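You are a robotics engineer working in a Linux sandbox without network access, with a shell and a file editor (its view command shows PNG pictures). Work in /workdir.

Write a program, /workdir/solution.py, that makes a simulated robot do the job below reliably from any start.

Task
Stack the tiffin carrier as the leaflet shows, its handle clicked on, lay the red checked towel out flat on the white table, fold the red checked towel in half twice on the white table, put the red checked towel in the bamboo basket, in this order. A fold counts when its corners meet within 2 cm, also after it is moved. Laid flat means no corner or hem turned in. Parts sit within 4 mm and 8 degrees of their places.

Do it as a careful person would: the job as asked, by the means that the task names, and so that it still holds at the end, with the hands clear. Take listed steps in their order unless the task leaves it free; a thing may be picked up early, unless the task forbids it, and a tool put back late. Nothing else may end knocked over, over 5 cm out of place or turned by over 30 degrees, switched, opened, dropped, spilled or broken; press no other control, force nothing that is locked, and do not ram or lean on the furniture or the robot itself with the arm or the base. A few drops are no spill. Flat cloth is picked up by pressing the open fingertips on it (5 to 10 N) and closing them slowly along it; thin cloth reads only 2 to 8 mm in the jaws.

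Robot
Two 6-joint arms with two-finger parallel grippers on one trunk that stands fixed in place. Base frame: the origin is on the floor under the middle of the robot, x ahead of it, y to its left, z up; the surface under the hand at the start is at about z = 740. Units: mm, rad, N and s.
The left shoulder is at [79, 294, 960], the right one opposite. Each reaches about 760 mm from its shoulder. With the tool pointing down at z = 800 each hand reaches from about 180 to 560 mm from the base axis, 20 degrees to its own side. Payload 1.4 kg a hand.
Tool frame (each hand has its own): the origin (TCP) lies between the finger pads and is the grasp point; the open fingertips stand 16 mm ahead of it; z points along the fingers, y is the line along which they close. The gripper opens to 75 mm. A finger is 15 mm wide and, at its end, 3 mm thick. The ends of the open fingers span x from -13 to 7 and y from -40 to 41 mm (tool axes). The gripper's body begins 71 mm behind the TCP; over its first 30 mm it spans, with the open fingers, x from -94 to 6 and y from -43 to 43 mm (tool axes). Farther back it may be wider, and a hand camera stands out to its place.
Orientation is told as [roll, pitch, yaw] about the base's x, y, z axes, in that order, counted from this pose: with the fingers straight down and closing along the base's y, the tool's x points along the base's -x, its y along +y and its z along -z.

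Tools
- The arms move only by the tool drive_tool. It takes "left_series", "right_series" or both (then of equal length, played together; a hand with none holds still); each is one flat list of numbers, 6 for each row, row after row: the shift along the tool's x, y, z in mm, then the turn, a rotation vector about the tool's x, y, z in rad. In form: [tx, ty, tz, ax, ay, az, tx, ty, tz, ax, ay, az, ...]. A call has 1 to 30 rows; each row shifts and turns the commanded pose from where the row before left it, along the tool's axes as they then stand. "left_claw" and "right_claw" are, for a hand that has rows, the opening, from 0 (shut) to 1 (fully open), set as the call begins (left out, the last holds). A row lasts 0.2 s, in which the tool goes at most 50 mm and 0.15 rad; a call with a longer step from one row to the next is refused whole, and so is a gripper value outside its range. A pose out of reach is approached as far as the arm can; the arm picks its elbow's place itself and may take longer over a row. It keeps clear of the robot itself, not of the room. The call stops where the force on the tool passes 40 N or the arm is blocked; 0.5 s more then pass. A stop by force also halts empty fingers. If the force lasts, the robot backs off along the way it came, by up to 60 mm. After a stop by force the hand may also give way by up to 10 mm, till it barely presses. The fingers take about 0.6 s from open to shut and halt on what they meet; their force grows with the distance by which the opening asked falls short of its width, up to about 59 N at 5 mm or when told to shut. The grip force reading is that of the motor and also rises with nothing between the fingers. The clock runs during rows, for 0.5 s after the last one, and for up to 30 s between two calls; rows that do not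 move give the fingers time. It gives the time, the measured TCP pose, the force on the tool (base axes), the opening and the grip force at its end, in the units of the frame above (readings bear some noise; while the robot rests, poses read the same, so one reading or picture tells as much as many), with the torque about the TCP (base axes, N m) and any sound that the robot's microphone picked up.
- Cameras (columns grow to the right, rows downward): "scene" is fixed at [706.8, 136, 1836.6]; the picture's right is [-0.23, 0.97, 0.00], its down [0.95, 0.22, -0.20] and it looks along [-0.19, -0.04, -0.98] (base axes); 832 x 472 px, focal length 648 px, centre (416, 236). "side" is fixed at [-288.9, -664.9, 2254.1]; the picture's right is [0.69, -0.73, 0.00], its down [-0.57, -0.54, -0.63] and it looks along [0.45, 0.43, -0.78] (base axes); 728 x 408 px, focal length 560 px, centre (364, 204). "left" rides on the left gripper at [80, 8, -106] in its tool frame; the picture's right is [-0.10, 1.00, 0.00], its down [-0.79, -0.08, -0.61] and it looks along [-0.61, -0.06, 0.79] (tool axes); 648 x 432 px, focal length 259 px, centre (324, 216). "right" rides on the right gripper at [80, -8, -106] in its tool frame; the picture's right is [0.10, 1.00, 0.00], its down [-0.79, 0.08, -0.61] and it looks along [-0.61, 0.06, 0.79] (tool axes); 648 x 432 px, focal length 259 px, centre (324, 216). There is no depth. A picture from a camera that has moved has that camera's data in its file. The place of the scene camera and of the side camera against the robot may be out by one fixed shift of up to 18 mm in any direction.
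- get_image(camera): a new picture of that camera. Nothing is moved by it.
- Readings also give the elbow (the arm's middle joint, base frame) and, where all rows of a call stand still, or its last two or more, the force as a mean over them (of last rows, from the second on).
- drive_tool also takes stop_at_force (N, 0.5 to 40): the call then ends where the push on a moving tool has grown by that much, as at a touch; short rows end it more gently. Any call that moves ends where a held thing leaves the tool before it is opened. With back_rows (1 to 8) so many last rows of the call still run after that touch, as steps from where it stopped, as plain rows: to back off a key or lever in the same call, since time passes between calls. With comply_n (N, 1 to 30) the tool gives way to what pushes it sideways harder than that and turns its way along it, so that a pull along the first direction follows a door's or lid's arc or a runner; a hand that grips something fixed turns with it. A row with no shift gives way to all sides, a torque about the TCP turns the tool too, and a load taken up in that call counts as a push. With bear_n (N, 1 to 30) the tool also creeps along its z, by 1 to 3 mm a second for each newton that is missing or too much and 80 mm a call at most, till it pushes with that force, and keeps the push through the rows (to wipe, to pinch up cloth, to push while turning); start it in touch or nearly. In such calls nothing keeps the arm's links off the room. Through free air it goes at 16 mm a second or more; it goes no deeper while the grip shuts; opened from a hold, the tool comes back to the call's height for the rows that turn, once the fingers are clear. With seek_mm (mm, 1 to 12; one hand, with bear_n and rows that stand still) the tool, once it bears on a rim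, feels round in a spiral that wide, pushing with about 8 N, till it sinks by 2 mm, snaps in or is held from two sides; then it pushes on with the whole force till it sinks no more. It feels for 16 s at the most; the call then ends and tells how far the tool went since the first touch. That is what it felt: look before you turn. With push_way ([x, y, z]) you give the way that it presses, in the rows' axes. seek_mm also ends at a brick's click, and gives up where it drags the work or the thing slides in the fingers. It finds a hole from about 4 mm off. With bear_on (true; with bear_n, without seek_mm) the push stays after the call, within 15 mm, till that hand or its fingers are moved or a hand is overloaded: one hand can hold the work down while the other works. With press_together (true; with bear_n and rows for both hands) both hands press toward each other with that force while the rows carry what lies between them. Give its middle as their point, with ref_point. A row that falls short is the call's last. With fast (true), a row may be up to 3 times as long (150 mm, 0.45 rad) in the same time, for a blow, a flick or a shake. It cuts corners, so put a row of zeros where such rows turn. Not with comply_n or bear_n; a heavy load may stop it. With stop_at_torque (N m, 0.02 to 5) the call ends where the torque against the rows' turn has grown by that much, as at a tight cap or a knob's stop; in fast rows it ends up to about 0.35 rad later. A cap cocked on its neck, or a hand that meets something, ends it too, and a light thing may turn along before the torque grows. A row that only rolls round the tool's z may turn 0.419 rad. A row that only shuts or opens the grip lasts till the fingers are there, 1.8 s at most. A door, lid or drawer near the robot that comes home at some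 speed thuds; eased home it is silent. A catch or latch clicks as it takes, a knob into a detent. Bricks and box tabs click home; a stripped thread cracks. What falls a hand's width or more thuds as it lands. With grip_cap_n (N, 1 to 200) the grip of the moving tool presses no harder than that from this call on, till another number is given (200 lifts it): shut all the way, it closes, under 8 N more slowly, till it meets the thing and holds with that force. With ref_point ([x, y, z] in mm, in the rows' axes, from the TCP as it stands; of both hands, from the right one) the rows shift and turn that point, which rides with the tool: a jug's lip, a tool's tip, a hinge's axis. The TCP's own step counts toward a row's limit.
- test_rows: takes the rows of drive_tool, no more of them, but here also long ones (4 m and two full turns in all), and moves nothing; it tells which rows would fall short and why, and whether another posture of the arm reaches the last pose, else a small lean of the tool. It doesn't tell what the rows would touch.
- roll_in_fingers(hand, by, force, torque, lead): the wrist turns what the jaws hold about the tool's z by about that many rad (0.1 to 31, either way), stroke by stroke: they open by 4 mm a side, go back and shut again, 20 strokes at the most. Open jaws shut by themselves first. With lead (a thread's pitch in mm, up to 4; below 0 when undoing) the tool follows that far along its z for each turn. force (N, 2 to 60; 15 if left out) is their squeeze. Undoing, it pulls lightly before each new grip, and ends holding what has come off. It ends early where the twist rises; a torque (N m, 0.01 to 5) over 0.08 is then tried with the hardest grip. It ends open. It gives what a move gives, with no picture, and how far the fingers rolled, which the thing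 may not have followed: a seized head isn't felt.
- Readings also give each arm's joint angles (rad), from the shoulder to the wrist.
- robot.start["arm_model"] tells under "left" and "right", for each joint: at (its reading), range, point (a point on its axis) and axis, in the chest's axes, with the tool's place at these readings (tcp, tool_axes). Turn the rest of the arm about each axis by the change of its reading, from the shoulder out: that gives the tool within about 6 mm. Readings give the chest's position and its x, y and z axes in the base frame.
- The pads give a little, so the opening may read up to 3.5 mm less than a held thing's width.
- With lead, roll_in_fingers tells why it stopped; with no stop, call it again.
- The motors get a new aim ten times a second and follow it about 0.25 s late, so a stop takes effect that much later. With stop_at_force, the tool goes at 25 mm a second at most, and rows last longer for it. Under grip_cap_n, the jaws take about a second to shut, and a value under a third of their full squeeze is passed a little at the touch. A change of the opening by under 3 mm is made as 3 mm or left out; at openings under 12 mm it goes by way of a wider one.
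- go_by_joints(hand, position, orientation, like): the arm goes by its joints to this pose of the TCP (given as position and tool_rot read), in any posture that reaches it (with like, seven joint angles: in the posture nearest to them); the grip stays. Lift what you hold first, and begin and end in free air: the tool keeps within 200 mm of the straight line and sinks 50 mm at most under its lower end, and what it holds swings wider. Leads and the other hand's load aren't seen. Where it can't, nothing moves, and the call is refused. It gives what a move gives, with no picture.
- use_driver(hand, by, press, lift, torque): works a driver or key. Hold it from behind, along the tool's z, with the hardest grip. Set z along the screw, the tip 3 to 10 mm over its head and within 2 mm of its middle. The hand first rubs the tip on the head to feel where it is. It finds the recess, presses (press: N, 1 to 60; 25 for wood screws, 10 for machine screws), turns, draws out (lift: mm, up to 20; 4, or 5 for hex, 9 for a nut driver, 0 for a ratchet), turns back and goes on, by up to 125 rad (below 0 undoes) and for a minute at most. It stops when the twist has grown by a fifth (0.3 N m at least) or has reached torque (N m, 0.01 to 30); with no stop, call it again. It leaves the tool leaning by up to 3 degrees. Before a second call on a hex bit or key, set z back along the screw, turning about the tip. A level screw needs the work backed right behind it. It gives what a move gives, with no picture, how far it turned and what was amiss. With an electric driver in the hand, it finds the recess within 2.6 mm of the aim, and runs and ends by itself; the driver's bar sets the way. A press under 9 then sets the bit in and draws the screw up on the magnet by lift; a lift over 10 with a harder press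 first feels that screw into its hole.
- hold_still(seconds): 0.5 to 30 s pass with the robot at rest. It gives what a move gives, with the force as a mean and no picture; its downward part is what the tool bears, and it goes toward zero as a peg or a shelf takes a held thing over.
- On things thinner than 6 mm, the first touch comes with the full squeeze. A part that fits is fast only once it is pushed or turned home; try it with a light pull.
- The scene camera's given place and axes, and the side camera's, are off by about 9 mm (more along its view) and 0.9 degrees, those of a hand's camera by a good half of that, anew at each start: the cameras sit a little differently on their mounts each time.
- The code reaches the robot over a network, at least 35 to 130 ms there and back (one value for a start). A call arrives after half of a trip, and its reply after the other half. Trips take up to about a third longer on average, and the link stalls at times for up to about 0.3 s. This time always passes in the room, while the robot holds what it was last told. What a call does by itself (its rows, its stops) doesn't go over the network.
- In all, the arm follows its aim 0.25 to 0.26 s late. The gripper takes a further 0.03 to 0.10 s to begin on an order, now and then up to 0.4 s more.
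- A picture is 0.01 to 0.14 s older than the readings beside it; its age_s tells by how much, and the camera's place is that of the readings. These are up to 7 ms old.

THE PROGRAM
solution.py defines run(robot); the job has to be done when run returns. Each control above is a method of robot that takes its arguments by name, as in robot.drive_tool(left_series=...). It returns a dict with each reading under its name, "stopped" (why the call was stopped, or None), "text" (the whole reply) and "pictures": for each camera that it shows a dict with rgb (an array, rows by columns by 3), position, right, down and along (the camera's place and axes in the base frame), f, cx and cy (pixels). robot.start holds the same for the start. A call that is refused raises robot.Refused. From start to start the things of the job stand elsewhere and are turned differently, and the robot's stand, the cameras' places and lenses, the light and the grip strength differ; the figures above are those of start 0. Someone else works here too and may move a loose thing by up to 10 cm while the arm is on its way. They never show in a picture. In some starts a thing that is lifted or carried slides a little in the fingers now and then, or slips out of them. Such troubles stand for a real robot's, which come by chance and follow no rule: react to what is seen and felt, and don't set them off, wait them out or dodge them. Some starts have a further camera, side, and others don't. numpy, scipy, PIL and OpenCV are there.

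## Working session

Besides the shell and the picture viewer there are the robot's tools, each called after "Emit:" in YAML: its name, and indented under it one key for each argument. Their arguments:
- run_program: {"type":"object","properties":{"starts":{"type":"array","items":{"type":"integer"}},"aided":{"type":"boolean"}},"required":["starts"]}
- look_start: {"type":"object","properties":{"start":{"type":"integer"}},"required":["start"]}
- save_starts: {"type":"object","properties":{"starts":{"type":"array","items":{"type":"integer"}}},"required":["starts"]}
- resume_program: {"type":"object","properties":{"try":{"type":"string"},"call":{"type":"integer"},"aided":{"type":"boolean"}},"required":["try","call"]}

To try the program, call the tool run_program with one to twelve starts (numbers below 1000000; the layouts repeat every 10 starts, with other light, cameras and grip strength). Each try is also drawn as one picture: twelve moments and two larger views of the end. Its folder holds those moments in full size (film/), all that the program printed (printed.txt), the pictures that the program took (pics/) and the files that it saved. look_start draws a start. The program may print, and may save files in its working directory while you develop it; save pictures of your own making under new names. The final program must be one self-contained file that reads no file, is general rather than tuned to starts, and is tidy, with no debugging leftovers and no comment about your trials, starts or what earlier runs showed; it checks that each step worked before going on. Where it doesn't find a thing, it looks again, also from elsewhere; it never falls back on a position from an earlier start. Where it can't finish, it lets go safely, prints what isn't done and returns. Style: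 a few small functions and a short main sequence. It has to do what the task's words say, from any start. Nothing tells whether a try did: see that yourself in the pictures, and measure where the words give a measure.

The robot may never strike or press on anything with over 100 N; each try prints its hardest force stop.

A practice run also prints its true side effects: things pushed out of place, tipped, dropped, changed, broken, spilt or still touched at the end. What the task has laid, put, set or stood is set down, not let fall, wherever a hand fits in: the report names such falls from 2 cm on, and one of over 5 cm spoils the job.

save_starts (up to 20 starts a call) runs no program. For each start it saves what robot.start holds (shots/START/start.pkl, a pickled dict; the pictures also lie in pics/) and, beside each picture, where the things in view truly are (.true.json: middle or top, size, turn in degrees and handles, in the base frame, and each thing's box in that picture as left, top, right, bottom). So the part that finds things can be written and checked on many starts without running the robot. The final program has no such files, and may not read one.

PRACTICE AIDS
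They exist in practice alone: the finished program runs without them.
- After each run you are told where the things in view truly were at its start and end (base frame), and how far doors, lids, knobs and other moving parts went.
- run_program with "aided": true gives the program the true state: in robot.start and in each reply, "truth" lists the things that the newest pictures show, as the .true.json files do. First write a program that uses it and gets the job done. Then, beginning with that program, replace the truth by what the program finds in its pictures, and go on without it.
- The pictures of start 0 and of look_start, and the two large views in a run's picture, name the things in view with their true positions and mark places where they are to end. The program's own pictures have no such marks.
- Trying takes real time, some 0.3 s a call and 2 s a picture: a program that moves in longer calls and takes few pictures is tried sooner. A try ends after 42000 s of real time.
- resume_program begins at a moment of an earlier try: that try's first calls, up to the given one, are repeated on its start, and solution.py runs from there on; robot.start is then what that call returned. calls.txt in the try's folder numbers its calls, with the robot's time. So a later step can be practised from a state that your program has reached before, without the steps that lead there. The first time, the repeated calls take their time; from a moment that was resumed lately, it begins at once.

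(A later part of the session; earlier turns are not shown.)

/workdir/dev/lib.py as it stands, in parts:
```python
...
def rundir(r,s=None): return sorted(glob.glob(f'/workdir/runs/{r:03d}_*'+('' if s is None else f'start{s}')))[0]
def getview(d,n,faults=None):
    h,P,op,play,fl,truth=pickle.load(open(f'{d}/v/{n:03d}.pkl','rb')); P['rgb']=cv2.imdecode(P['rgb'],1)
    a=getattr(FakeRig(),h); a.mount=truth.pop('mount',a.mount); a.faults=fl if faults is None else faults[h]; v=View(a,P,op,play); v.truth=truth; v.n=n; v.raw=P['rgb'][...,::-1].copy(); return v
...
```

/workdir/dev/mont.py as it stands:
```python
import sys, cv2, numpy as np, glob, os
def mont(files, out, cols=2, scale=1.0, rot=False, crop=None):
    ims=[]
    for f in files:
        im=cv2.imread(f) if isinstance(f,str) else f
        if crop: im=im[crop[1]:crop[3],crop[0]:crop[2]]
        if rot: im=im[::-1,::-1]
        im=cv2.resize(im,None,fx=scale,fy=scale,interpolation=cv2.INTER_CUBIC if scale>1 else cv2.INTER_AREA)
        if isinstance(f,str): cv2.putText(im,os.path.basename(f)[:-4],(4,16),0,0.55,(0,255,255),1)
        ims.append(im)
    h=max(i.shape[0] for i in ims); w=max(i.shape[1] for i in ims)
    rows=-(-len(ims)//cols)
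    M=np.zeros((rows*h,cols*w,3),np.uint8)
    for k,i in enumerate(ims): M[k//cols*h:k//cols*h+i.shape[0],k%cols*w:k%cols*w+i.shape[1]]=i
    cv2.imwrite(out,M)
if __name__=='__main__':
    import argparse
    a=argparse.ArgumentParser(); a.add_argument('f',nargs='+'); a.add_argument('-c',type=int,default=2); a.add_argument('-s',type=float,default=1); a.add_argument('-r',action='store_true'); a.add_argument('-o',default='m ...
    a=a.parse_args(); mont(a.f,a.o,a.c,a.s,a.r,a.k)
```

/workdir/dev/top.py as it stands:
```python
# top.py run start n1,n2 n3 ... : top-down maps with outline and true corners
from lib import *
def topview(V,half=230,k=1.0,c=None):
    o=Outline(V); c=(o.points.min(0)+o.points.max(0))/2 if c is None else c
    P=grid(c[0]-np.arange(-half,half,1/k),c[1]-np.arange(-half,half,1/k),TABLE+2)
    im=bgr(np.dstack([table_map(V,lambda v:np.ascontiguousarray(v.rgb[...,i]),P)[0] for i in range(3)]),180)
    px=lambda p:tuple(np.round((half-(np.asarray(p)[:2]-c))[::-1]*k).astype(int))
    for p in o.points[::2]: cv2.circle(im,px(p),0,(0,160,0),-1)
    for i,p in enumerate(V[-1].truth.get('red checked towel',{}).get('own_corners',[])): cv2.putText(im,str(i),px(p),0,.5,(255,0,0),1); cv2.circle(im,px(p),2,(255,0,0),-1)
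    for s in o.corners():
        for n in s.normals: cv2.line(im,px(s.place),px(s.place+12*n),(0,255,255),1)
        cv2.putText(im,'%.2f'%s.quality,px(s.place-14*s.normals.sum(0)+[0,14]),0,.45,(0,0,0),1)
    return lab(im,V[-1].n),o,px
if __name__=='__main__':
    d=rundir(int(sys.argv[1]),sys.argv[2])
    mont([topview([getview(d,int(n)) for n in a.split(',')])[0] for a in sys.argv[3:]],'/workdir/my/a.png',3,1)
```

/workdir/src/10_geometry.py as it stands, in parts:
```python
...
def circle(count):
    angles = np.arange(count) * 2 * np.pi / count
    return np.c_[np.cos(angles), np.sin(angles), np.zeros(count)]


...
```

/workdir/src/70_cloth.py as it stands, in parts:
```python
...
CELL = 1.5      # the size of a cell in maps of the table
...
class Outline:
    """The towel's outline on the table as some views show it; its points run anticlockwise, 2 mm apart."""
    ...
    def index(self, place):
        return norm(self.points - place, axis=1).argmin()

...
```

```bash
cd /workdir; cat src/40_*; cat dev/mv.sh dev/tl.sh dev/vw.py dev/f2.py dev/dry.py; sed -n 1,60p src/60_tiffin.py
```

```text
# ---------------------------------------------------------------- moving

class Arm(Linkage):
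    """One arm of the robot. All poses given to it and told by it are true ones."""

    def __init__(self, rig, name):
        super().__init__(name)
        self.rig = rig
        self.play = np.zeros(6)
        self.angles = self.joints(self.read_pose())
        self.mount[:3, 3] = apply(inv(self.read_pose()), rig.readings["pictures"][name]["position"])
        self.boxes = np.array([[[-40, -34, -62], [10, 34, -28]],                                    # roots of the fingers
                               [[-94, -48, -130], [10, 48, -62]],                                   # gripper body
                               [[-110, -65, -280], [20, 65, -130]],                                 # wrist
                               [[0, -14, -150], [80, 14, -105]],                                    # camera stalk
                               [[66, 8 * self.side - 17, -132], [104, 8 * self.side + 17, -92]]])   # camera

    def reading(self, what):
        return self.rig.readings[f"{self.name}_{what}"]

    def read_pose(self):
        roll, pitch, yaw = self.reading("tool_rot")
        return shift(self.reading("position")) @ turn("z", yaw) @ turn("y", pitch) @ turn("x", roll) @ DOWN

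    def follow(self):
        angles = self.joints(self.read_pose())
        self.play = np.clip(self.play - (angles - self.angles), -PLAY, PLAY)
        self.angles = angles

    @property
    def pose(self):
        return self.true_pose(self.angles + self.play, self.weight_torques(self.angles + self.faults[:6]), self.faults)

    @property
    def opening(self):
        return self.reading("opening")

    def line(self, start, end, pace=40.0, count=0):
        """Poses along the straight way; a wide turn goes round the side that the wrist allows."""
        yaw = (self.joints(end) - self.joints(start))[[0, 5]].sum()
        yaw += wrapped(bearing((end @ inv(start))[:2, :2].ravel() @ [[1, 0], [0, -1], [0, 1], [1, 0]]) - yaw)
        rest = step_between(start, turn("z", -yaw) @ end)[3:]
        way = end[:3, 3] - start[:3, 3]
        count = max(count, 1 + int(norm(way) / pace), 1 + int((abs(yaw) + norm(rest)) / 0.135))
        poses = []
        for part in np.arange(1, count + 1) / count:
            pose = turn("z", yaw * part) @ start @ step_pose(np.r_[0, 0, 0, rest * part])
            pose[:3, 3] = start[:3, 3] + way * part
            poses.append(pose)
        return poses

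    def sweep(self, start, end, pace=45.0):
        """Poses along the way on which all joints turn evenly."""
        error = self.shoulder_error(self.faults)
        first, last = (self.joints(inv(error) @ pose) for pose in (start, end))
        poses = [error @ self.links(q)[-1] for q in np.linspace(first, last, 9)]
        steps = np.array([step_between(a, b) for a, b in zip(poses, poses[1:])])
        count = 1 + int(8 * max(norm(steps[:, :3], axis=1).max() / pace, norm(steps[:, 3:], axis=1).max() / 0.135))
        return [error @ self.links(q)[-1] for q in np.linspace(first, last, count + 1)[1:]]

    def through(self, poses, pace=40.0):
        return [pose for start, end in zip(poses, poses[1:]) for pose in self.line(start, end, pace)]

    def rows(self, path):
        poses = [self.read_pose()] + [self.links(self.motor_angles(pose) - self.play)[-1] for pose in path]
        return [step_between(start, end) for start, end in zip(poses, poses[1:])]

    def clearance(self, pose, obstacles):
        """The gap between forearm and hand, fingertips aside, and the obstacles or the table."""
        middles, halves = self.boxes.mean(1), np.diff(self.boxes, axis=1)[:, 0] / 2
        gaps = np.maximum(abs(apply(inv(pose), obstacles)[:, None] - middles) - halves, 0)
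        lowest = apply(pose, middles)[:, 2] - halves @ abs(pose[2, :3])
        forearm = np.linspace(*self.links(self.joints(pose))[2:4, :3, 3], 7)
        return min(norm(gaps, axis=-1).min(), cdist(forearm, obstacles).min() - 35, lowest.min() - TABLE + 12)

    def run(self, path, claw=None, still=0, **options):
        return self.rig.drive({self: path}, claw, still, **options)

    def move(self, pose, pace=40.0, within=None, **options):
        """Go straight to a pose; with `within`, correct the soft joints' error down to that many mm."""
        self.run(self.line(self.pose, pose, pace), **options)
        if within:
            self.settle(pose, within)

    def settle(self, pose, within):
        for attempt in range(8):
            error = step_between(self.pose, pose)
            if norm(error[:3]) < within and norm(error[3:]) * 100 < within:
                return
            if attempt > 4 and norm(error[:3]) > 8:
                raise Trouble(f"the {self.name} hand is blocked")
            self.run(self.line(self.pose, self.pose @ step_pose(error * (0.9 if attempt < 2 else 0.6))))

    def grip(self, opening, still=3, **options):
        return self.run([], opening, still, **options)

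    def press(self, force, still=12):
        """Push straight down with this force."""
        self.run([], still=still, bear_n=force, push_way=(-self.pose[2, :3]).tolist())

    def look(self):
        picture = self.rig.robot.get_image(camera=self.name)["pictures"][self.name]
        return View(self, picture, self.opening, self.play)


class Rig:
    """The robot with its two arms."""

    def __init__(self, robot):
        self.robot, self.readings, self.heard = robot, robot.start, ""
        self.left, self.right = self.arms = Arm(self, "left"), Arm(self, "right")

    def other(self, arm):
        return self.arms[arm is self.left]

    def drive(self, paths, claw=None, still=0, **options):
        """Follow paths of equal length, one for each arm named; True at a touch. `claw` is an opening in mm."""
        if any(arm.leeway(pose) < -0.03 for arm, path in paths.items() for pose in path):
            raise Trouble("a move is out of reach")
        return self.play({arm: arm.rows(path) for arm, path in paths.items()}, claw, still, **options)

    def play(self, steps, claw=None, still=0, **options):
        rows = {arm: steps[arm] + [np.zeros(6)] * still for arm in steps}
        for first in range(0, max(map(len, rows.values())), 30):
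            for arm in rows:
                options[f"{arm.name}_series"] = np.ravel(rows[arm][first:first + 30]).tolist()
                if claw is not None:
                    options[f"{arm.name}_claw"] = claw / 75
            self.readings = self.robot.drive_tool(**options)
            self.heard += str(self.readings.get("heard", ""))
            for arm in self.arms:
                arm.follow()
            if self.readings["stopped"] and "stop_at_force" in options:
                return True
            if self.readings["stopped"]:
                raise Trouble(self.readings["stopped"])
        return False


def is_free(arm, path, obstacles, gap=8.0):
    return all(arm.leeway(pose) > 0.02 and arm.clearance(pose, obstacles) > gap for pose in path)


def route(arm, start, end, obstacles, load=()):
    """A way on which the hand, its fingertips and the points of its load pass above the obstacles."""
    points = np.vstack([TIP + [0, -25, 0], TIP, TIP + [0, 25, 0], *load])

    def passes(pose):
        offsets = apply(pose, points)[:, None] - obstacles
        return not ((norm(offsets[..., :2], axis=-1) < 22) & (offsets[..., 2] < 6)).any()

    def lifted(pose, height, inward):
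        if height <= pose[2, 3] and not inward:
            return pose
        return arm.eased(shift(unit((arm.base - pose[:3, 3])[:2]) * inward, max(0, height - pose[2, 3])) @ pose)

    gap = min(10, arm.clearance(start, obstacles) - 1, arm.clearance(end, obstacles) - 1)
    detours = sorted(itertools.product((0, 110, 170, 215, 250, 275), (0, 40, 90, 150), (0, 40, 90, 150)), key=sum)
    for connect, (height, first, second) in itertools.product((arm.line, arm.sweep), detours):
        up, down = lifted(start, TABLE + height, first), lifted(end, TABLE + height, second)
        if is_free(arm, (up, down), obstacles, gap):
            fine, path = (arm.line(start, up, pace) * (up is not start) + connect(up, down, pace)
                          + arm.line(down, end, pace) * (down is not end) for pace in (15, 30 if len(load) else 45))
            if is_free(arm, fine, obstacles, gap) and all(map(passes, fine[1:-2])):
                return path
    return None


def travel(arm, pose, obstacles, claw=None, within=None):
    path = route(arm, arm.pose, pose, obstacles, apply(inv(arm.hold), arm.held.body) if arm.held else ())
    if path is None:
        raise Trouble(f"the {arm.name} hand finds no free way")
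    arm.run(path, claw)
    if within:
        arm.settle(pose, within)


def rise(arm, height):
    """Go straight up to a height over the table, or as far as the arm reaches."""
    poses = (arm.eased(raised(arm.pose, lift)) for lift in np.arange(20, TABLE + height + 20 - arm.pose[2, 3], 20))
    arm.run(arm.through([arm.pose, *itertools.takewhile(lambda pose: arm.leeway(pose) > 0.03, poses)]))


#!/bin/bash
# mv.sh run start first last: compact move log between two call numbers
awk -v a=$3 -v b=$4 '/^ +(\.|look) /{n=$2} n>=a&&n<=b' /workdir/runs/$(printf %03d $1)_*start$2/log.txt | grep -v "^   look" | sed 's/  */ /g; s/TRUE red checked towel/T/; s/ | / /; s/ t[0-9]* n/ n/' | { [ -n "$F" ] && cat || sed 's/ F \[[^ ]*//'; } | sed -E '/^ \./s/(-?[0-9]+)\.[0-9]([ >,]|\])/\1\2/g' | cut -c1-${W:-130} | head -c ${CAP:-3500}
#!/bin/bash
# tl.sh run start [from-regex]: short towel log (last truth before each towel line)
sed -n "/${3:-resumed\|STATE}/,\$p" /workdir/runs/$(printf %03d $1)_*start$2/log.txt | awk '/TRUE red/{t=$0; next} /^ +(\.|look|TRUE|cal)/{next} /^ +(File|~|\^)/{next} /^towel|^FOLD|^END/{sub(/ *TRUE red checked towel/,"  T",t); print t} {print}' | sed 's/\.[0-9]\([],]\)/\1/g; s/ r-\?0.0//' | cut -c1-${W:-170} | head -c ${CAP:-4000}
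# vw.py run start n1 n2-n3 ... [tK: K-th towel map] [cN] [sF]: hand views + top maps
from top import *
d=rundir(int(sys.argv[1]),sys.argv[2]); A=sys.argv[3:]
c=[int(a[1:]) for a in A if a[0]=='c'] or [3]; s=[float(a[1:]) for a in A if a[0]=='s'] or [.6]; ims=[]
S={int(os.path.basename(f)[1:].split('_')[0]):f for f in glob.glob(d+'/s[0-9]*.png')}
for a in A:
    if a[0].isdigit():
        for n in sorted(looks(d)+list(S)):
            if int(a.split('-')[0])<=n<=int(a.split('-')[-1]): ims.append(lab(cv2.resize(cv2.imread(S[n]),(648,368),interpolation=cv2.INTER_AREA) if n in S else getview(d,n).raw[:368].copy(),n))
    if a[0]=='t':
        l=[l.split()[1] for l in open(d+'/log.txt') if l.startswith('towel')][int(a[1:])]
        t=topview([getview(d,int(n)) for n in l.split(',')],230,648/460)[0]; ims.append(t[140:508,:648].copy())
mont(ims,'/workdir/my/a.png',c[0],s[0])
# f2.py run start...: fold statistics from truth
from lib import *
for s in sys.argv[2:]:
    d=rundir(int(sys.argv[1]),s); L=open(d+'/log.txt').read().split('\n'); out=[]; on=False; C=None
    for l in L:
        if 'TRUE red' in l: C=np.array(eval(l[l.index('(')+1:l.index(']]')+2])); top=l.split(',')[-1][:-1]
        if l.startswith('STEP fold_once') or l.startswith('resumed'): on=True
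        if l.startswith('STEP lay_flat'): on=False
        if not on: continue
        if l.startswith('VARIANT'): out.append(l[8:])
        if l.startswith('gather'): out.append('g'+l.split()[-2][:-1])
        if l.startswith('walk'): out.append('w'+l.split()[1][:-1])
        if l.startswith('FOLD'):
            D=cdist(C[:,:2],C[:,:2]); w=l.split()
            out.append('[%s %s s%s top%s]'%(np.sort(np.sort(D,1)[:,1])[[0,3]].astype(int) if D.max()>250 else int(D.max()),w[2],w[4][:-1],top))
        if l.startswith('STATE'): out.append('@'+l[6:])
        if l.startswith('TROUBLE'): out.append(l[8:50])
    print(s,*out)
# kinematic dry run of the towel steps over all layouts
import lib
from lib import *
import traceback
class Bot:
    class Refused(Exception): pass
    def __init__(s): s.start=pickle.load(open('/workdir/shots/0/start.pkl','rb')); s.R=dict(s.start); s.t=0
    def drive_tool(s,**k):
        s.R=R=dict(s.R); R['stopped']=None; n=0
        for h in ('left','right'):
            if h+'_series' not in k: continue
            r,p,y=R[h+'_tool_rot']; P=shift(R[h+'_position'])@turn('z',y)@turn('y',p)@turn('x',r)@DOWN
            for row in np.reshape(k[h+'_series'],(-1,6)):
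                assert norm(row[:3])<=50 and norm(row[3:])<=.15,row
                P=P@step_pose(row)
            n=len(k[h+'_series'])//6
            R[h+'_position']=P[:3,3]; R[h+'_tool_rot']=Rotation.from_matrix((P@DOWN)[:3,:3]).as_euler('xyz')
            if h+'_claw' in k: R[h+'_opening']=max(3,k[h+'_claw']*75)
        s.t+=.6+.2*n
        return R
for f in sys.argv[1:]: exec(open(f).read(),lib.__dict__)
class V: n=0
Arm.look=lambda s:V
lib.look_closer=lambda sc,a,s:(look_at(sc,a,s.place,240),s)[1]
lib.keep_state=lambda s:0
def cf(scene,arm,place,sizes,height):
    look_at(scene,arm,place); scene.towel=Box(place,np.eye(2),np.array(sizes),0,[])
lib.check_fold=cf
def make(s):
    d=rundir(11,s); T=getview(d,looks(d)[10]).truth; scene=Scene(Rig(Bot()))
    scene.frame=standing(T['tiffin frame']['centre'],np.radians(T['tiffin frame']['yaw'])); scene.edge=standing((T['white table']['top'][0]-T['white table']['size'][1]/2,0))
    scene.mounted,scene.loose=scene.loose,[]
    for part in scene.mounted: part.pose=raised(scene.frame,part.seat)
    B=standing(T['bamboo basket']['centre'],wrapped(np.radians(T['bamboo basket']['yaw']),np.pi/2)); lib.basket_in=lambda v:B
    for a in scene.rig.arms: park(a)
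    return scene,T
def spot(p,mid):
    a=bearing(mid-p); return Spot(p,np.array([heading(a-np.pi/4),heading(a+np.pi/4)]),.8)
def flat(scene):
    m=scene.spot(195,0); return Box(m,np.eye(2),np.array([334.,334]),0,[spot(m+167*np.array(w),m) for w in ((-1,1),(-1,-1),(1,1),(1,-1))])
def s_trail(scene):
    L,R=scene.rig.arms
    pinch(scene,R,spot(np.array([450.,-330]),np.array([480.,-280]))); trail(scene,R); look_at(scene,L,scene.spot(140,20)); A=spot(scene.spot(140,40),scene.spot(140,-100)); assert can_take(scene,L,A,fingertips(R),False),'A'; pinch(scene,L,A)
    carry(scene,[lifted(scene,100),abreast(scene,340,.9,150,350)])
    for sp in (430,215,260,290,350): lay_over_edge(scene,functools.partial(abreast,scene,sp,.9,slant=np.interp(sp,(320,360),(0,.22))),min(345,690-sp),335,10)
    let_lie(scene,[R]); look_at(scene,R,scene.spot(100,-70))
    for aside,d in ((-50,60),(-120,130)):
        D=spot(scene.spot(d,aside),scene.spot(300,aside)); assert can_take(scene,R,D,fingertips(L)),'D'
    pinch(scene,R,D,fingertips(L)-D.place); carry(scene,[lifted(scene,100),abreast(scene,290,1.1,150,350)]); lay_over_edge(scene,functools.partial(abreast,scene,290,1.3),345,335,10)
    carry(scene,[abreast(scene,290,1.1,150,350)]); put_towel_down(scene); park(R); scene.holding=[L]; L.grip(0); trail(scene,L); let_lie(scene,[L])
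class O:
    def __init__(s,b): s.b=b
    def box(s): return s.b
def s_spread(scene):
    def ft(scene):
        park(scene.rig.left); look_at(scene,scene.rig.right,scene.spot(170,-60)); b=flat(scene); d=np.array([-120.,0]); return O(Box(b.middle+d,b.axes,b.sizes,0,[c._replace(place=c.place+d) for c in b.corners]))
    lib.find_towel=ft; park(scene.rig.left); b=flat(scene); smooth_out(scene,b._replace(corners=[c._replace(quality=0) for c in b.corners]))
def s_f1(scene): park(scene.rig.left); scene.towel=flat(scene); fold_once(scene)
for s in (20,21,22,13,24,25,16,27,28,29):
    scene,T=make(s); out=[]
    for f in (s_trail,s_spread,s_f1,fold_again,put_in_basket):
        try: f(scene); out.append('%d'%scene.rig.robot.t)
        except Exception as e:
            out.append('%s: %s %s'%(f.__name__,e,[(x.name,x.lineno) for x in traceback.extract_tb(e.__traceback__)][1:]))
            scene.holding=[]
            for a in scene.rig.arms: park(a)
    print(s,scene.edge[0,3],scene.frame[:2,3],*out)
# ---------------------------------------------------------------- what stands where

class Scene:
    """What is known of the things on the table."""

    def __init__(self, rig):
        self.rig = rig
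        self.sightings, self.fingertips = [], []
        self.loose = [Tier(name, FRAME_FLOOR + level * TIER_PITCH) for level, name in enumerate(TIERS)]
        self.loose += [Lid("lid", FRAME_FLOOR + 3 * TIER_PITCH), Handle("handle", ROD_HEIGHT + 8.5)]
        self.mounted, self.frame, self.edge = [], None, None
        self.towel, self.holding = None, []         # the towel's box as last seen, and the arms that hold it
        self.done = set()

    @property
    def stacked(self):
        return min(len(self.mounted), len(TIERS))

    def obstacles(self, without=None):
        points = [apply(part.pose, part.body) for part in self.loose + self.mounted if part is not without and part.pose is not None]
        points.append(apply(self.frame, [(x, 0, z) for x in (-ROD_OFFSET, ROD_OFFSET) for z in np.linspace(0, ROD_HEIGHT, 13)]))
        return np.vstack(points)

    def around(self, arm):
        """The obstacles for an arm, with the other hand among them."""
        other = self.rig.other(arm)
        hand = [point for box in other.boxes for point in itertools.product(*np.linspace(*box, 3).T)]
        return np.vstack([self.obstacles(), apply(other.pose, hand + [TIP])])

    def spot(self, depth, aside):
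        """A place in the free part of the table, from the near edge and from the middle of that part."""
        return apply(self.edge, [depth, np.clip(self.frame[1, 3] - 335, -140, -30) + aside, 0])[:2]

    def depth(self, place):
        return apply(inv(self.edge), np.r_[place, TABLE])[0]

    def rims(self, view):
        """The rims of the loose tiers in a view, as the calibration takes them."""
        view.tiers = find_tiers(view)
        return [((part.name, self.round), TABLE + RIM_HEIGHT, view.tiers[part.name]) for part in self.loose if part.name in view.tiers]

    @property
    def round(self):
        return len(self.fingertips)

    def free_places(self, part):
        places = apply(self.edge, grid(np.arange(100, 221, 30), np.arange(-60, 141, 40), 0).reshape(-1, 3))[:, :2]
        room = norm(places[:, None] - self.obstacles(part)[:, :2], axis=-1).min(1)
        order = (norm(places - [420, 80], axis=1) - 2 * np.minimum(room, 170)).argsort()
        return places[order][room[order] > 80][:3]


# Postures to look from: x, y, lean, spin and roll.
LOOKOUTS = {"right": ((400, -190, 0, 0, 0), (400, -110, 0, 1.0, -0.3), (430, -90, 0, -1.2, 0.3),
                      (300, -130, 0, 0.5, 0.3), (480, -120, 0.35, 0.2, 0)),
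            "left": ((360, 300, 0, 0, 0), (420, 330, 0, -1.2, 0.3), (400, 120, 0, -0.6, 0), (500, 130, 0.4, 0, 0),
                     (410, 160, 0, 1.7, -0.35), (300, 130, 0, 0.4, -0.3), (420, 140, 0, 0.4, 0.2))}


def look_around(arm):
```

```bash
cd /workdir/dev; CAP=4500 ./mv.sh 41 72 475 520; python3 vw.py 41 72 476-515 c4 s0.5
```

```text
towel 471,473,475 ([516.5,-261.3] 0.84) ([350.5,-257.6] 0.83) ([350.5,72.3] 0.80) ([515.5,77.3] 0.77)
FOLD [432.8,-92.6] [169.4,333.1] [166.1,333.4] 5.58 (0.80 0.83 0.77 0.84)
STATE 475
STEP fold_again
VARIANT A
 . 476 r n5 <502 -87 792 y1 p-14 r0> op 54.40
 . 477 r n2 <500 -91 758 y-0 p-14 r-0> op 54.40
 . 478 r n3 <501 -93 744 y-0 p-14 r0> op 54.40
 . 479 r n4 <499 -95 738 y-0 p-13 r-0> op 54.40
 . 481 r n1 <498 -95 738 y-0 p-13 r-0> op 5.00
 T ([[365,-261,741],[364,-259,745],[374,72,744],[381,72,741]],0.48,758)
 . 482 r n4 <500 -95 741 y-0 p-14 r-0> op 3.20
 T ([[365,-261,741],[364,-259,746],[374,72,744],[381,72,741]],0.48,759)
gather right <502.4 -92.7 761.7 y-0.1 p-14.3 r0.0> 54 3.20 483
 . 484 r n5 <502 -94 777 y-0 p-13 r-0> op 3.20
 T ([[372,-256,741],[371,-254,745],[378,67,744],[385,68,741]],0.46,795)
 . 486 r n1 <501 -94 778 y-0 p-13 r-0> op 71.60
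 T ([[372,-256,741],[371,-254,745],[378,67,744],[385,68,741]],0.47,774)
 . 487 r n8 <436 -91 756 y-0 p-14 r0> op 71.60
 . 489 r n1 <436 -92 756 y-0 p-14 r0> op 2.50
 T ([[372,-255,741],[371,-252,745],[376,61,742],[383,62,741]],0.46,775)
walk 2.50 490
 . 491 r n8 <436 -91 919 y3 p-2 r0> op 2.50
 T ([[365,-115,755],[369,-124,765],[366,-113,768],[370,-113,756]],0.1,933)
 . 492 r n14 <272 -56 919 y88 p-0 r0> op 2.50
 T ([[300,-129,756],[306,-126,766],[294,-128,768],[294,-125,756]],09,934)
 . 493 r n22 <490 -47 761 y90 p-0 r-0> op 2.50
 T ([[343,-133,743],[354,-132,741],[348,-139,747],[345,-132,745]],0.24,780)
 . 494 r n1 <490 -47 758 y90 p-0 r-0> op 19.40
 T ([[343,-133,743],[354,-132,741],[348,-138,747],[344,-132,745]],0.25,766)
 . 495 r n6 <494 -48 864 y91 p-2 r-4> op 19.40
 T ([[343,-133,743],[354,-132,741],[348,-138,747],[345,-132,745]],0.26,758)
 . 496 r n5 <498 -46 962 y92 p-7 r-14> op 19.40
 . 497 r n16 <275 -398 985 y-23 p-0 r0> op 19.40
 . 498 l n11 <384 -23 938 y-43 p-11 r0> op 0.00
 . 500 l n2 <364 45 937 y-38 p-5 r0> op 0.00
 . 502 l n4 <426 -60 921 y-43 p-25 r-0> op 0.00
towel 499,501,503 ([511.6,30.9] 0.83) ([514.8,-134.5] 0.83) ([344.4,-135.1] 0.78) ([343.3,33.7] 0.60)
FOLD [427.7,-51.9] [173.9,167.4] [169.4,166.5] 3.74 (0.60 0.78 0.83 0.83)
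STATE 503
STEP put_in_basket
 . 504 l n13 <377 486 1006 y32 p-11 r-0> op 0.00
basket 0.78 <480.0 468.0 740.0 y8.9 p0.0 r0.0>
 . 506 l n22 <504 -47 796 y-89 p-32 r0> op 46.40
 . 507 l n2 <504 -51 759 y-89 p-32 r0> op 46.40
 . 508 l n3 <505 -52 747 y-89 p-32 r0> op 46.40
 T ([[343,-133,743],[354,-132,741],[348,-138,748],[345,-132,745]],0.26,758)
 . 509 l n4 <503 -49 741 y-89 p-31 r-0> op 46.40
 . 511 l n1 <501 -48 741 y-89 p-31 r0> op 46.10
 T ([[343,-133,743],[354,-132,741],[348,-138,748],[344,-132,745]],0.26,758)
 . 512 l n1 <498 -48 741 y-88 p-31 r-1> op 34.20
 T ([[345,-133,743],[355,-132,741],[350,-138,748],[346,-132,745]],0.25,758)
 . 513 l n1 <497 -48 741 y-89 p-31 r0> op 34.20
 . 514 l n1 <493 -48 741 y-89 p-31 r-0> op 23.00
 T ([[346,-133,743],[357,-132,741],[351,-138,748],[347,-132,745]],0.25,758)
 . 515 l n1 <493 -48 741 y-89 p-31 r0> op 23.00
 . 516 l n1 <497 -51 745 y-90 p-32 r1> op 10.80
 !! 516 {'stopped': 'stopped in row 1 (left hand): the held thing left the tool; the commanded pose is now the measured one', 'sto
 T ([[348,-132,743],[359,-131,741],[353,-137,748],[349,-130,745]],0.25,761)
TROUBLE stopped in row 1 (left hand): the held thing left the tool; the commanded pose is now the measured one (put_in_basket take
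 . 517 l n1 <494 -49 744 y-89 p-32 r0> op 19.80
 T ([[348,-132,743],[359,-131,741],[353,-137,748],[349,-130,745]],0.25,758)
 . 518 l n6 <491 -48 846 y-88 p-31 r-0> op 19.80
 T ([[348,-132,743],[359,-131,741],[353,-137,748],[349,-130,745]],0.26,758)
 . 519 l n6 <492 -51 965 y-95 p-37 r11> op 19.80
 . 520 l n16 <279 398 982 y23 p-0 r-0> op 19.80
Traceback (most recent call last):
 File "solution.py", line 2034, in run
 try: _run(_Spy(robot))
 ~~~~^^^^^^^^^^^^^
 File "solution.py", line 1977, in run
 persist(scene, [fold_once, fold_again, put_in_basket], lambda scene: None, tries=1)
 ~~~~~~~^^^^^^^^^^^^^^^^^^^^^^^^^^^^^^^^^^^^^^^^^^^^^^^^^^^^^^^^^^^^^^^^^^^^^^^^^^^^
 File "solution.py", line 1911, in persist
 step(scene)
 ~~~~^^^^^^^
 File "solution.py", line 1855, in put_in_basket
 take_by_crease(scene, arm)
 ~~~~~~~~~~~~~~^^^^^^^^^^^^
 File "solution.py", line 1843, in take_by_crease
 gather(scene, arm, raised(pose, 4), PINCH, firm_side=-np.sign(pose[:2, 1] @ ahead))
 ~~~~~~^^^^^^^^^^^^^^^^^^^^^^^^^^^^^^^^^^^^^^^^^^^^^^^^^^^^^^^^^^^^^^^^^^^^^^^^^^^^^
 File "solution.py", line 1475, in gather
```

View /workdir/my/a.png

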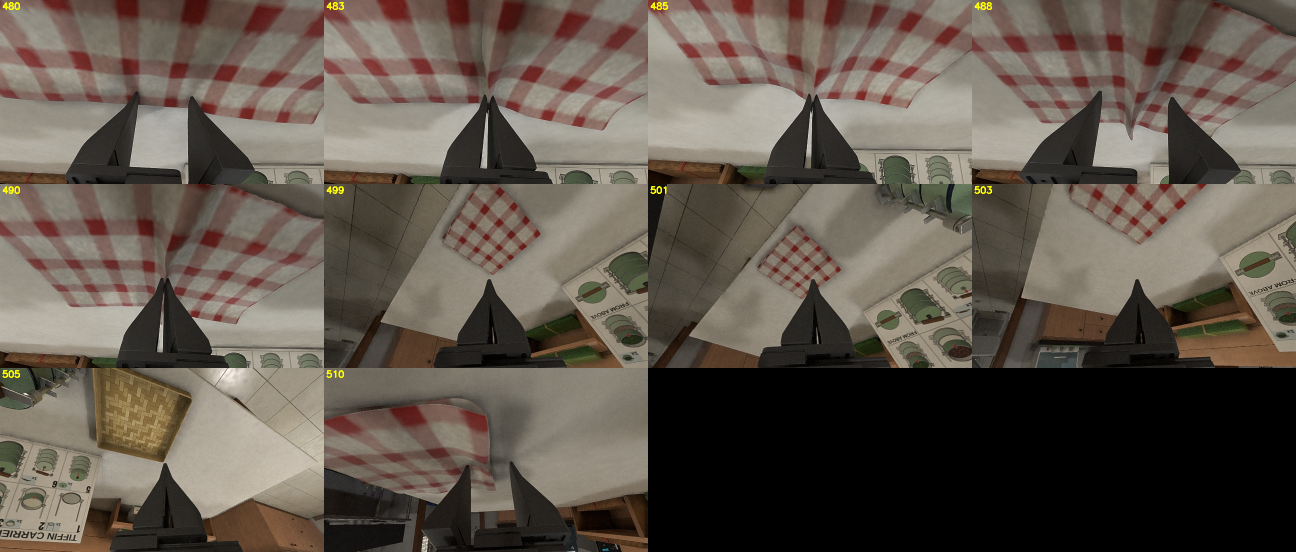

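```bash
cd /workdir/dev; python3 f2.py 41 51 52 53 55 56 59 60 72 74; grep -n "STEP fold_once" ../runs/041_start52/log.txt; sed -n '/STEP fold_once/,/STEP fold_again/p' ../runs/041_start52/log.txt | grep -v look | sed 's/  */ /g; s/TRUE red checked towel/T/; s/ F \[[^ ]*//' | cut -c1-140 | head -60; grep -B8 "STEP fold_once" ../runs/041_start52/log.txt | grep "box\|towel\|STATE"|cut -c1-200
```

```text
51 g2.3 g2.6 [[2 3] [166.6,334.3] s6.3 top755] @471 A g5.3 w3.0 [16 [169.9,162.7] s19.3 top758] @501 stopped in row 1 (left hand): the held thi
52 g2.2 g2.2 [[21 43] [169.0,341.2] s11.5 top759] @463 B g6.2 w1.9 w1.9 [57 [179.6,172.5] s23.8 top772] @498 g3.7 the basket is not where it was (put_in_bas
53 g2.4 g2.4 [[4 7] [168.1,343.2] s8.2 top756] @504 D g1.9 w0.0 the towel has slipped out (fold_again carr
55 g2.1 g2.1 [[3 6] [164.4,329.8] s6.3 top758] @511 B g3.1 w0.0 w0.0 the towel has slipped out (fold_again carr
56 g2.3 g2.3 [[2 5] [171.3,334.8] s4.9 top753] @470 C g5.2 w3.5 w3.5 w3.5 [124 [161.1,163.0] s16.6 top777] @516 g3.5 the basket is not where it was (put_in_bas
59 g2.1 g2.6 [[1 4] [170.8,334.4] s4.9 top753] @488 D g4.4 w2.6 [15 [175.0,167.6] s3.4 top762] @519 g3.4 [41 [168.0,138.7] s13.2 top808] @551
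60 g2.6 g2.2 [[2 2] [168.9,332.6] s10.9 top757] @553 A g2.2 w2.6 [28 [178.0,167.5] s8.1 top765] @581 g3.3 the basket is not where it was (put_in_bas
72 g2.2 g2.5 [[ 2 10] [169.4,333.1] s5.5 top757] @475 A g3.2 w2.5 [11 [173.9,167.4] s3.7 top758] @503 stopped in row 1 (left hand): the held thi
74 g2.4 g2.4 [[4 8] [166.6,333.2] s5.2 top756] @727 C g3.2 w3.6 w3.6 w3.6 [12 [169.7,169.5] s18.2 top759] @769 g3.2 the basket is not where it was (put_in_bas
719:STEP fold_once
STEP fold_once
 . 421 r t640 n3 <385.5 -256.0 845.7 | y6.5 p14.3 r-0.2> op 0.00
close 422 ([644.5,74.7] 0.92) ([339.4,-279.7] 0.82)
 . 423 r t643 n6 <617.9 -235.5 841.9 | y5.6 p-25.4 r0.5> op 0.00
close 424 ([672.7,-258.2] 0.87)
 . 425 r t645 n3 <511.1 -248.3 843.6 | y5.7 p-3.0 r-0.0> op 0.00
close 426 ([646.1,77.4] 0.92)
 . 427 r t649 n12 <503.9 -255.9 789.6 | y93.3 p-0.1 r0.3> op 46.50
 . 428 r t650 n2 <508.5 -252.1 761.1 | y93.7 p-0.1 r-0.4> op 46.50
 . 429 r t651 n1 <506.0 -252.8 754.2 | y93.7 p-0.0 r-0.4> op 46.50
 . 430 r t653 n3 <504.5 -253.3 742.4 | y93.9 p0.2 r0.4> op 46.50
 . 431 r t654 n4 <503.5 -252.8 738.3 | y93.9 p-0.0 r0.7> op 46.20
 . 433 r t657 n1 <506.3 -252.5 738.1 | y94.0 p0.0 r0.4> op 2.20
 T ([[651,68,741],[314,40,743],[363,-294,741],[651,-267,753]],0.95,758)
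 . 434 r t659 n4 <506.3 -253.6 740.1 | y94.0 p0.4 r0.3> op 2.20
 T ([[651,68,741],[314,40,743],[363,-294,741],[651,-267,753]],0.95,759)
 T ([[651,68,741],[314,40,743],[363,-294,741],[651,-267,753]],0.95,758)
gather right <505.6 -248.6 759.0 | y93.7 p0.0 r0.0> 46.00 2.20 435
 . 436 l t662 n10 <340.1 18.3 848.6 | y-43.4 p5.9 r-0.6> op 0.00
close 437 ([646.1,67.8] 0.94)
 . 438 l t665 n8 <587.0 68.0 843.2 | y-23.4 p-28.7 r0.2> op 0.00
close 439 ([646.8,67.2] 0.90) ([656.9,-286.5] 0.00)
 . 440 l t667 n4 <461.5 53.1 844.0 | y-30.8 p-8.8 r0.2> op 0.00
close 441 ([646.7,67.7] 0.94) ([363.8,-285.7] 0.67) ([566.6,-312.5] 0.23) ([607.5,-271.7] 0.00)
 . 442 l t670 n9 <468.8 41.9 792.9 | y-89.8 p-0.4 r-0.0> op 46.50
 . 443 l t672 n2 <469.0 41.4 757.3 | y-90.1 p-0.3 r0.1> op 46.50
 . 444 l t672 n1 <467.8 43.5 752.7 | y-90.5 p0.2 r-0.3> op 46.50
 . 445 l t674 n2 <468.8 43.7 744.1 | y-90.5 p0.2 r0.0> op 46.50
 . 446 l t675 n4 <468.0 44.1 738.6 | y-90.3 p0.1 r-0.3> op 46.50
 . 448 l t678 n1 <467.7 44.5 738.6 | y-90.3 p0.2 r-0.3> op 2.20
 T ([[631,75,741],[338,51,744],[360,-287,741],[652,-259,753]],0.9,763)
 . 449 l t679 n4 <468.6 45.1 740.6 | y-90.3 p0.4 r-0.1> op 2.20
gather left <469.5 38.9 759.0 | y-90.1 p0.0 r0.0> 46.00 2.20 450
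 . 451 l t682 n9 <488.3 56.3 921.9 | y-75.8 p-9.6 r9.1> op 2.20
 . 451 r t682 n9 <490.3 -245.5 926.5 | y74.9 p-0.9 r-1.5> op 2.20
 T ([[508,61,755],[488,72,794],[477,-255,777],[498,-270,783]],0.1,944)
 . 452 l t686 n11 <279.6 55.5 929.3 | y-74.3 p-0.3 r1.4> op 2.20
 . 452 r t686 n11 <275.5 -242.9 931.0 | y74.4 p-0.1 r0.1> op 2.20
 T ([[296,66,765],[269,77,800],[270,-257,781],[290,-268,788]],0.1,948)
 . 453 l t691 n22 <494.5 56.3 753.6 | y-74.4 p-4.4 r3.9> op 2.20
 . 453 r t691 n22 <496.8 -244.8 752.6 | y74.2 p-0.0 r-0.2> op 2.20
 T ([[341,62,746],[381,80,744],[357,-255,742],[366,-274,741]],0.48,771)
 . 454 l t692 n1 <494.3 56.5 753.1 | y-74.3 p-4.3 r3.9> op 20.10
 . 454 r t692 n1 <497.5 -245.6 752.5 | y74.3 p0.2 r-0.3> op 20.10
 T ([[341,62,746],[381,80,744],[357,-255,742],[366,-274,741]],0.51,773)
 . 455 l t694 n6 <493.6 57.2 854.4 | y-74.4 p-5.6 r5.1> op 20.10
 . 455 r t694 n6 <495.8 -245.9 855.6 | y74.4 p0.5 r0.2> op 20.10
 T ([[341,62,746],[381,80,743],[357,-255,742],[366,-274,741]],0.52,759)
 . 456 l t696 n6 <497.6 55.5 976.0 | y-76.1 p-15.0 r14.7> op 20.10
 . 457 l t700 n14 <277.2 399.5 984.9 | y24.3 p-1.0 r-0.4> op 20.10
 . 458 r t702 n7 <410.1 -91.8 941.8 | y30.0 p-2.9 r-0.1> op 0.00
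 . 460 r t704 n3 <363.0 -172.7 948.0 | y21.3 p2.8 r-0.4> op 0.00
 . 462 r t706 n4 <457.0 -54.6 938.6 | y30.3 p-14.5 r0.1> op 0.00
towel 459,461,463 ([523.5,-263.8] 0.83) ([338.1,60.7] 0.06) ([364.0,-271.3] 0.05) ([516.4,80.1] 0.02)
FOLD [432.8,-95.3] [169.0,341.2] [166.5,336.3] 11.58 (0.06 0.05 0.02 0.83)
STATE 463
STEP fold_again
towel 414,416,418,420 ([671.3,-259.7] 0.86) ([644.1,78.2] 0.86) ([338.3,-279.9] 0.81) ([314.0,50.5] 0.80)
STATE 420
box [490.0,-102.6] [333.0,336.3] 7.15 (0.80 0.81 0.86 0.86)
```

```bash
cd /workdir/dev; W=150 CAP=6000 ./tl.sh 41 77 | grep -v "^close\|^STATE\|^box"
```

```text
STEP lay_flat

towel 254,256 ([531,-136] 0.18) ([515,-330] 0.06) ([651,-202] 0.03) ([453,-302] 0.00) ([658,-312] 0.00)
gather right <545.6 -175.9 759.6 | y17.0 p-9.2> 46.00 1.90 272
  T ([[389,-242,742],[396,-76,749],[499,-288,742],[485,-394,752]],0,782)
towel 276 ([393,-84] 0.83) ([465,-446] 0.00) ([336,-190] 0.00)
gather left <401.1 -120.5 759.7 | y13.8 p-22.9> 46.00 2.20 287
span 322.68
  T ([[485,-114,743],[654,90,744],[450,-103,741],[688,-246,741]],0.38,781)
towel 299 ([450,-110] 0.05) ([701,-258] 0.03)
gather right <488.0 -117.6 759.0 | y42.6 p0.0> 46.00 1.90 311
span 237.15
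  T ([[677,-214,763],[614,57,741],[597,-184,757],[403,-141,752]],0.33,787)
towel 323,325 ([687,-228] 0.31) ([606,54] 0.05) ([402,-146] 0.00)
gather right <675.0 -190.4 758.8 | y18.6 p-36.7> 46.00 2.70 338
  T ([[467,-411,768],[467,-179,748],[484,-50,745],[391,-210,741]],0.26,775)
towel 342 ([380,-183] 0.43) ([434,-56] 0.05) ([477,-58] 0.03) ([514,-136] 0.00)
gather left <466.1 -75.9 758.3 | y-112.1 p-41.3> 46.00 2.40 352
span 382.96
  T ([[628,-312,768],[444,-172,756],[562,91,765],[438,-151,755]],0,777)
towel 365 ([436,-173] 0.67) ([680,-330] 0.37) ([629,-339] 0.08) ([590,105] 0.00)
gather right <472.7 -169.6 759.0 | y59.5 p0.0> 46.00 4.10 377
span 255.90
  T ([[381,-235,742],[598,-192,756],[605,66,760],[614,-175,744]],0.39,771)
towel 389,391,393 ([638,-255] 0.12) ([679,-195] 0.00) ([626,72] 0.00) ([378,-237] 0.00)
gather right <618.7 -220.0 759.7 | y33.4 p-22.9> 46.00 4.30 405
  T ([[459,-333,741],[446,-383,754],[557,-117,748],[457,-362,764]],0.31,812)
towel 409 ([464,-449] 0.08) ([353,-372] 0.00) ([418,-450] 0.00) ([558,-129] 0.00)
gather right <525.9 -145.6 759.0 | y129.0 p0.0> 46.00 1.90 424
  T ([[587,2,748],[429,-182,741],[455,-376,747],[501,-151,747]],0.37,781)
towel 429 ([389,-96] 0.00) ([482,-444] 0.00) ([590,-12] 0.00)
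gather left <563.4 -36.9 759.2 | y-39.9 p-32.1> 46.00 3.20 442
span 410.65
  T ([[567,93,757],[394,-143,741],[661,-329,745],[436,-148,744]],0,777)
towel 454 ([395,-151] 0.53) ([681,-336] 0.00) ([596,123] 0.00)
gather right <435.6 -151.9 759.0 | y50.5 p0.0> 46.00 3.00 466
span 259.49
  T ([[595,52,746],[608,-204,752],[378,-231,752],[672,-228,755]],0.46,775)
towel 478,480,482,484 ([675,-238] 0.01) ([674,37] 0.00) ([604,52] 0.00) ([372,-231] 0.00)
gather right <651.6 -209.3 758.8 | y41.5 p-36.7> 46.00 2.40 495
  T ([[546,-254,757],[456,-386,789],[362,-250,745],[458,-121,741]],0.31,789)
towel 499 ([357,-252] 0.19) ([470,-100] 0.04) ([485,-446] 0.04) ([439,-447] 0.00) ([414,-102] 0.00)
gather left <450.0 -111.4 758.3 | y-110.4 p-41.3> 46.00 4.30 509
span 314.13
  T ([[488,-55,749],[704,-251,741],[499,-64,751],[598,67,741]],0.36,784)
towel 521 ([686,-252] 0.06)
gather right <679.2 -226.7 757.7 | y44.8 p-45.8> 46.00 3.80 533
span 321.34
  T ([[464,-60,751],[693,-267,753],[512,-104,747],[627,113,744]],0.42,779)
towel 547,549 ([467,-61] 0.66) ([695,-282] 0.00) ([706,113] 0.00) ([630,109] 0.00)
gather right <667.5 -253.0 757.7 | y50.0 p-45.8> 46.00 3.50 559
gather left <500.9 -59.1 759.7 | y-44.1 p-22.9> 46.00 2.20 569
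span 246.70
  T ([[636,70,746],[657,-229,758],[422,-121,741],[372,43,741]],0.65,779)
towel 581,583,585,587 ([372,33] 0.83) ([403,-200] 0.16) ([675,72] 0.06) ([681,-241] 0.00)
gather right <415.4 -65.6 759.0 | y95.2 p0.0> 46.00 2.20 598
  T ([[589,-133,749],[499,-133,741],[343,-254,743],[529,-312,763]],0.45,779)
towel 603 ([336,-265] 0.33) ([448,-449] 0.02) ([529,-420] 0.00) ([550,-371] 0.00) ([421,-110] 0.00)
gather right <443.8 -132.4 759.0 | y34.5 p0.0> 46.00 2.40 618
  T ([[492,-334,741],[405,-298,769],[376,-159,751],[420,-85,751]],0,792)
towel 622 ([390,-330] 0.00) ([488,-447] 0.00) ([417,-99] 0.00) ([375,-174] 0.00)
gather left <415.3 -135.5 759.5 | y-2.8 p-27.5> 46.00 2.70 634
span 305.99
  T ([[551,-146,741],[555,-168,742],[410,-18,746],[661,100,753]],0.52,774)
towel 646 ([408,-26] 0.83) ([701,-195] 0.00)
  T ([[551,-146,741],[555,-168,742],[410,-18,745],[682,100,741]],0.53,775)
towel 652,654 ([408,-25] 0.81) ([698,-198] 0.00) ([685,116] 0.00)
gather right <478.8 -103.0 759.0 | y115.1 p0.0> 46.00 2.20 665
  T ([[455,-102,742],[359,-232,745],[545,-333,743],[491,-143,745]],0.37,774)
towel 670 ([536,-146] 0.41) ([354,-246] 0.32) ([458,-113] 0.05) ([386,-147] 0.04) ([436,-447] 0.00) ([565,-390] 0.00)
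gather right <471.2 -144.3 759.0 | y16.3 p0.0> 46.00 2.40 686
  T ([[479,-346,741],[450,-93,742],[503,-155,742],[476,-384,758]],0.31,793)
towel 690 ([385,-445] 0.60) ([442,-95] 0.24) ([508,-180] 0.02) ([454,-445] 0.00)
gather left <425.6 -133.6 759.5 | y-25.0 p-27.5> 46.00 2.40 701
span 303.37
  T ([[555,-181,745],[669,80,745],[409,-54,741],[660,-237,763]],0.51,784)
towel 713 ([408,-60] 0.84) ([579,-248] 0.13) ([676,-250] 0.00)
  T
```

```bash
cd /workdir/dev; cat > f3.py <<'E'
# f3.py run start...: per-layer corner offsets (bottom..top) at each FOLD
from lib import *
for s in sys.argv[2:]:
    d=rundir(int(sys.argv[1]),s); out=[]
    for l in open(d+'/log.txt'):
        if 'TRUE red' in l: C=np.array(eval(l[l.index('(')+1:l.index(']]')+2]))
        if l.startswith('FOLD'):
            if cdist(C,C).max()>250:
                o=C[:,1].argsort(); P=[C[o[:2]],C[o[2:]]]; out.append('top-bot R%s L%s'%tuple(str((p[p[:,2].argmax()]-p[p[:,2].argmin()])[:2]) for p in P))
            else:
                c=C[C[:,2].argsort()]; c=c-np.r_[c[:,:2].mean(0).astype(int),740]; out.append('x%s y%s z%s'%tuple(c.T))
    print(s,*[' '.join(o.split()) for o in out],sep=' | ')
E
python3 f3.py 41 51 53 55 56 59 60 72 74; python3 vw.py 41 52 414-441 c4 s0.5
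```

```text
51 | top-bot R[-3 2] L[-2 -2] | x[ 9 -3 -5 1] y[-6 0 3 1] z[1 3 4 8]
53 | top-bot R[0 0] L[-5 -5]
55 | top-bot R[-1 3] L[-6 3]
56 | top-bot R[-5 3] L[2 0] | x[-22 53 -19 -12] y[-45 1 -37 79] z[ 1 1 1 25]
59 | top-bot R[0 1] L[-4 0] | x[ 8 4 -7 -5] y[-1 -5 3 2] z[1 4 5 6] | x[-6 6 4 -2] y[ 1 27 -14 -12] z[ 5 5 6 13]
60 | top-bot R[-2 1] L[-2 -1] | x[ -6 16 -11 4] y[-1 -6 2 4] z[ 1 1 6 10]
72 | top-bot R[-1 2] L[-10 -2] | x[ 7 -4 -2 1] y[ 1 0 1 -5] z[1 3 5 7]
74 | top-bot R[0 0] L[0 0] | x[ 6 -3 -2 1] y[ 4 6 -6 -6] z[1 1 2 4]
```

View /workdir/my/a.png

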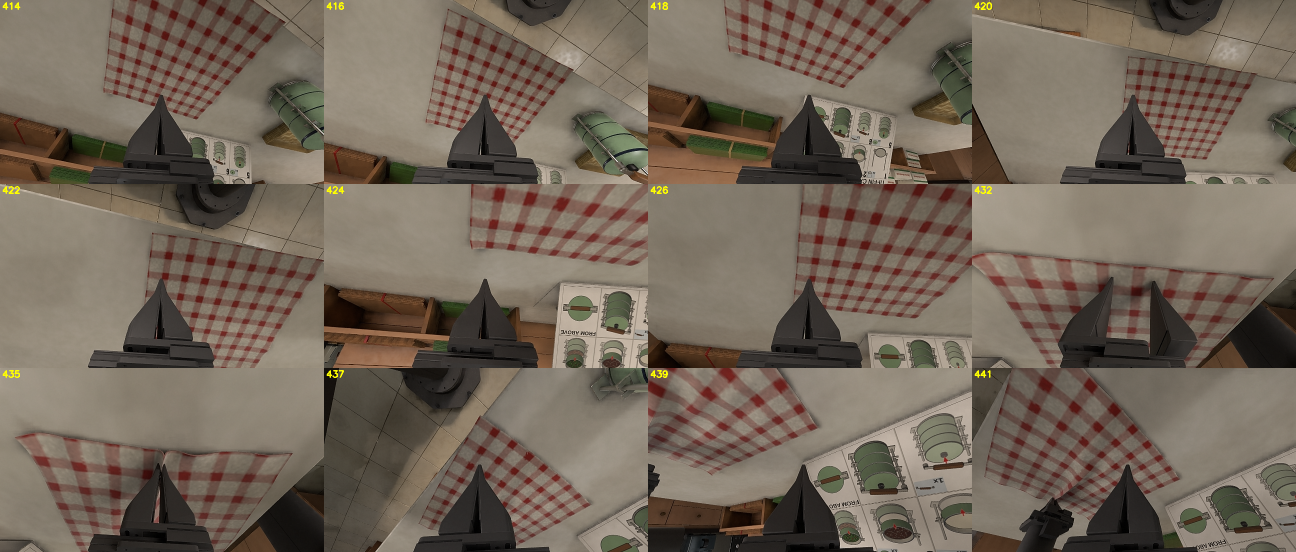

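```bash
cd /workdir/dev; cat top.py; cat > t56.py <<'E'
from top import *
d=rundir(41,52); v=getview(d,437); o=Outline([v])
t=topview([v],230,648/460)[0]; r=cv2.applyColorMap(np.clip(o.red*600,0,255).astype(np.uint8),cv2.COLORMAP_JET)
for p,c in zip(o.points,o.cut_off): cv2.circle(r,tuple(((p-o.origin)/CELL)[::-1].astype(int)),1,(255,0,255) if c else (255,255,255),-1)
cv2.imwrite('/workdir/my/a.png',r[::-1,::-1])
E
python3 t56.py; grep -c "TRUE bamboo" ../runs/04[01]_*/log.txt ../runs/03[79]_*/log.txt | awk -F: '{printf "%s ", $2}'; echo; for s in 50 51 52 53 74 55 56 77 58 59; do echo $s $(grep "TRUE bamboo" ../runs/041_start$s/log.txt | cut -c25-) $(grep -m1 "TRUE tiffin frame" ../runs/041_start$s/log.txt| cut -c24-); done
```

```text
# top.py run start n1,n2 n3 ... : top-down maps with outline and true corners
from lib import *
def topview(V,half=230,k=1.0,c=None):
    o=Outline(V); c=(o.points.min(0)+o.points.max(0))/2 if c is None else c
    P=grid(c[0]-np.arange(-half,half,1/k),c[1]-np.arange(-half,half,1/k),TABLE+2)
    im=bgr(np.dstack([table_map(V,lambda v:np.ascontiguousarray(v.rgb[...,i]),P)[0] for i in range(3)]),180)
    px=lambda p:tuple(np.round((half-(np.asarray(p)[:2]-c))[::-1]*k).astype(int))
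    for p in o.points[::2]: cv2.circle(im,px(p),0,(0,160,0),-1)
    for i,p in enumerate(V[-1].truth.get('red checked towel',{}).get('own_corners',[])): cv2.putText(im,str(i),px(p),0,.5,(255,0,0),1); cv2.circle(im,px(p),2,(255,0,0),-1)
    for s in o.corners():
        for n in s.normals: cv2.line(im,px(s.place),px(s.place+12*n),(0,255,255),1)
        cv2.putText(im,'%.2f'%s.quality,px(s.place-14*s.normals.sum(0)+[0,14]),0,.45,(0,0,0),1)
    return lab(im,V[-1].n),o,px
if __name__=='__main__':
    d=rundir(int(sys.argv[1]),sys.argv[2])
    mont([topview([getview(d,int(n)) for n in a.split(',')])[0] for a in sys.argv[3:]],'/workdir/my/a.png',3,1)
1 1 1 1 1 1 1 1 1 1 1 1 1 1 1 1 1 1 1 1 1 1 1 1 1 1 1 1 1 1 1 1 1 1 1 
50 ([535,496,757],-93,0) ([387,261,831],100,0)
51 ([497,543,757],-96,0) ([420,300,831],-90,0)
52 ([486,472,757],-81,0) ([428,251,831],-90,0)
53 ([479,548,757],-77,0) ([406,300,831],-87,0)
74 ([441,542,757],-107,0) ([370,300,831],-90,0)
55 ([479,593,757],-92,0) ([416,352,831],-90,0)
56 ([391,596,757],-109,0) ([326,352,831],-95,0)
77 ([452,534,757],-92,0) ([398,264,831],178,0)
58 ([479,602,757],-76,0) ([420,350,831],-90,0)
59 ([465,463,757],-88,0) ([420,250,831],-90,0)
```

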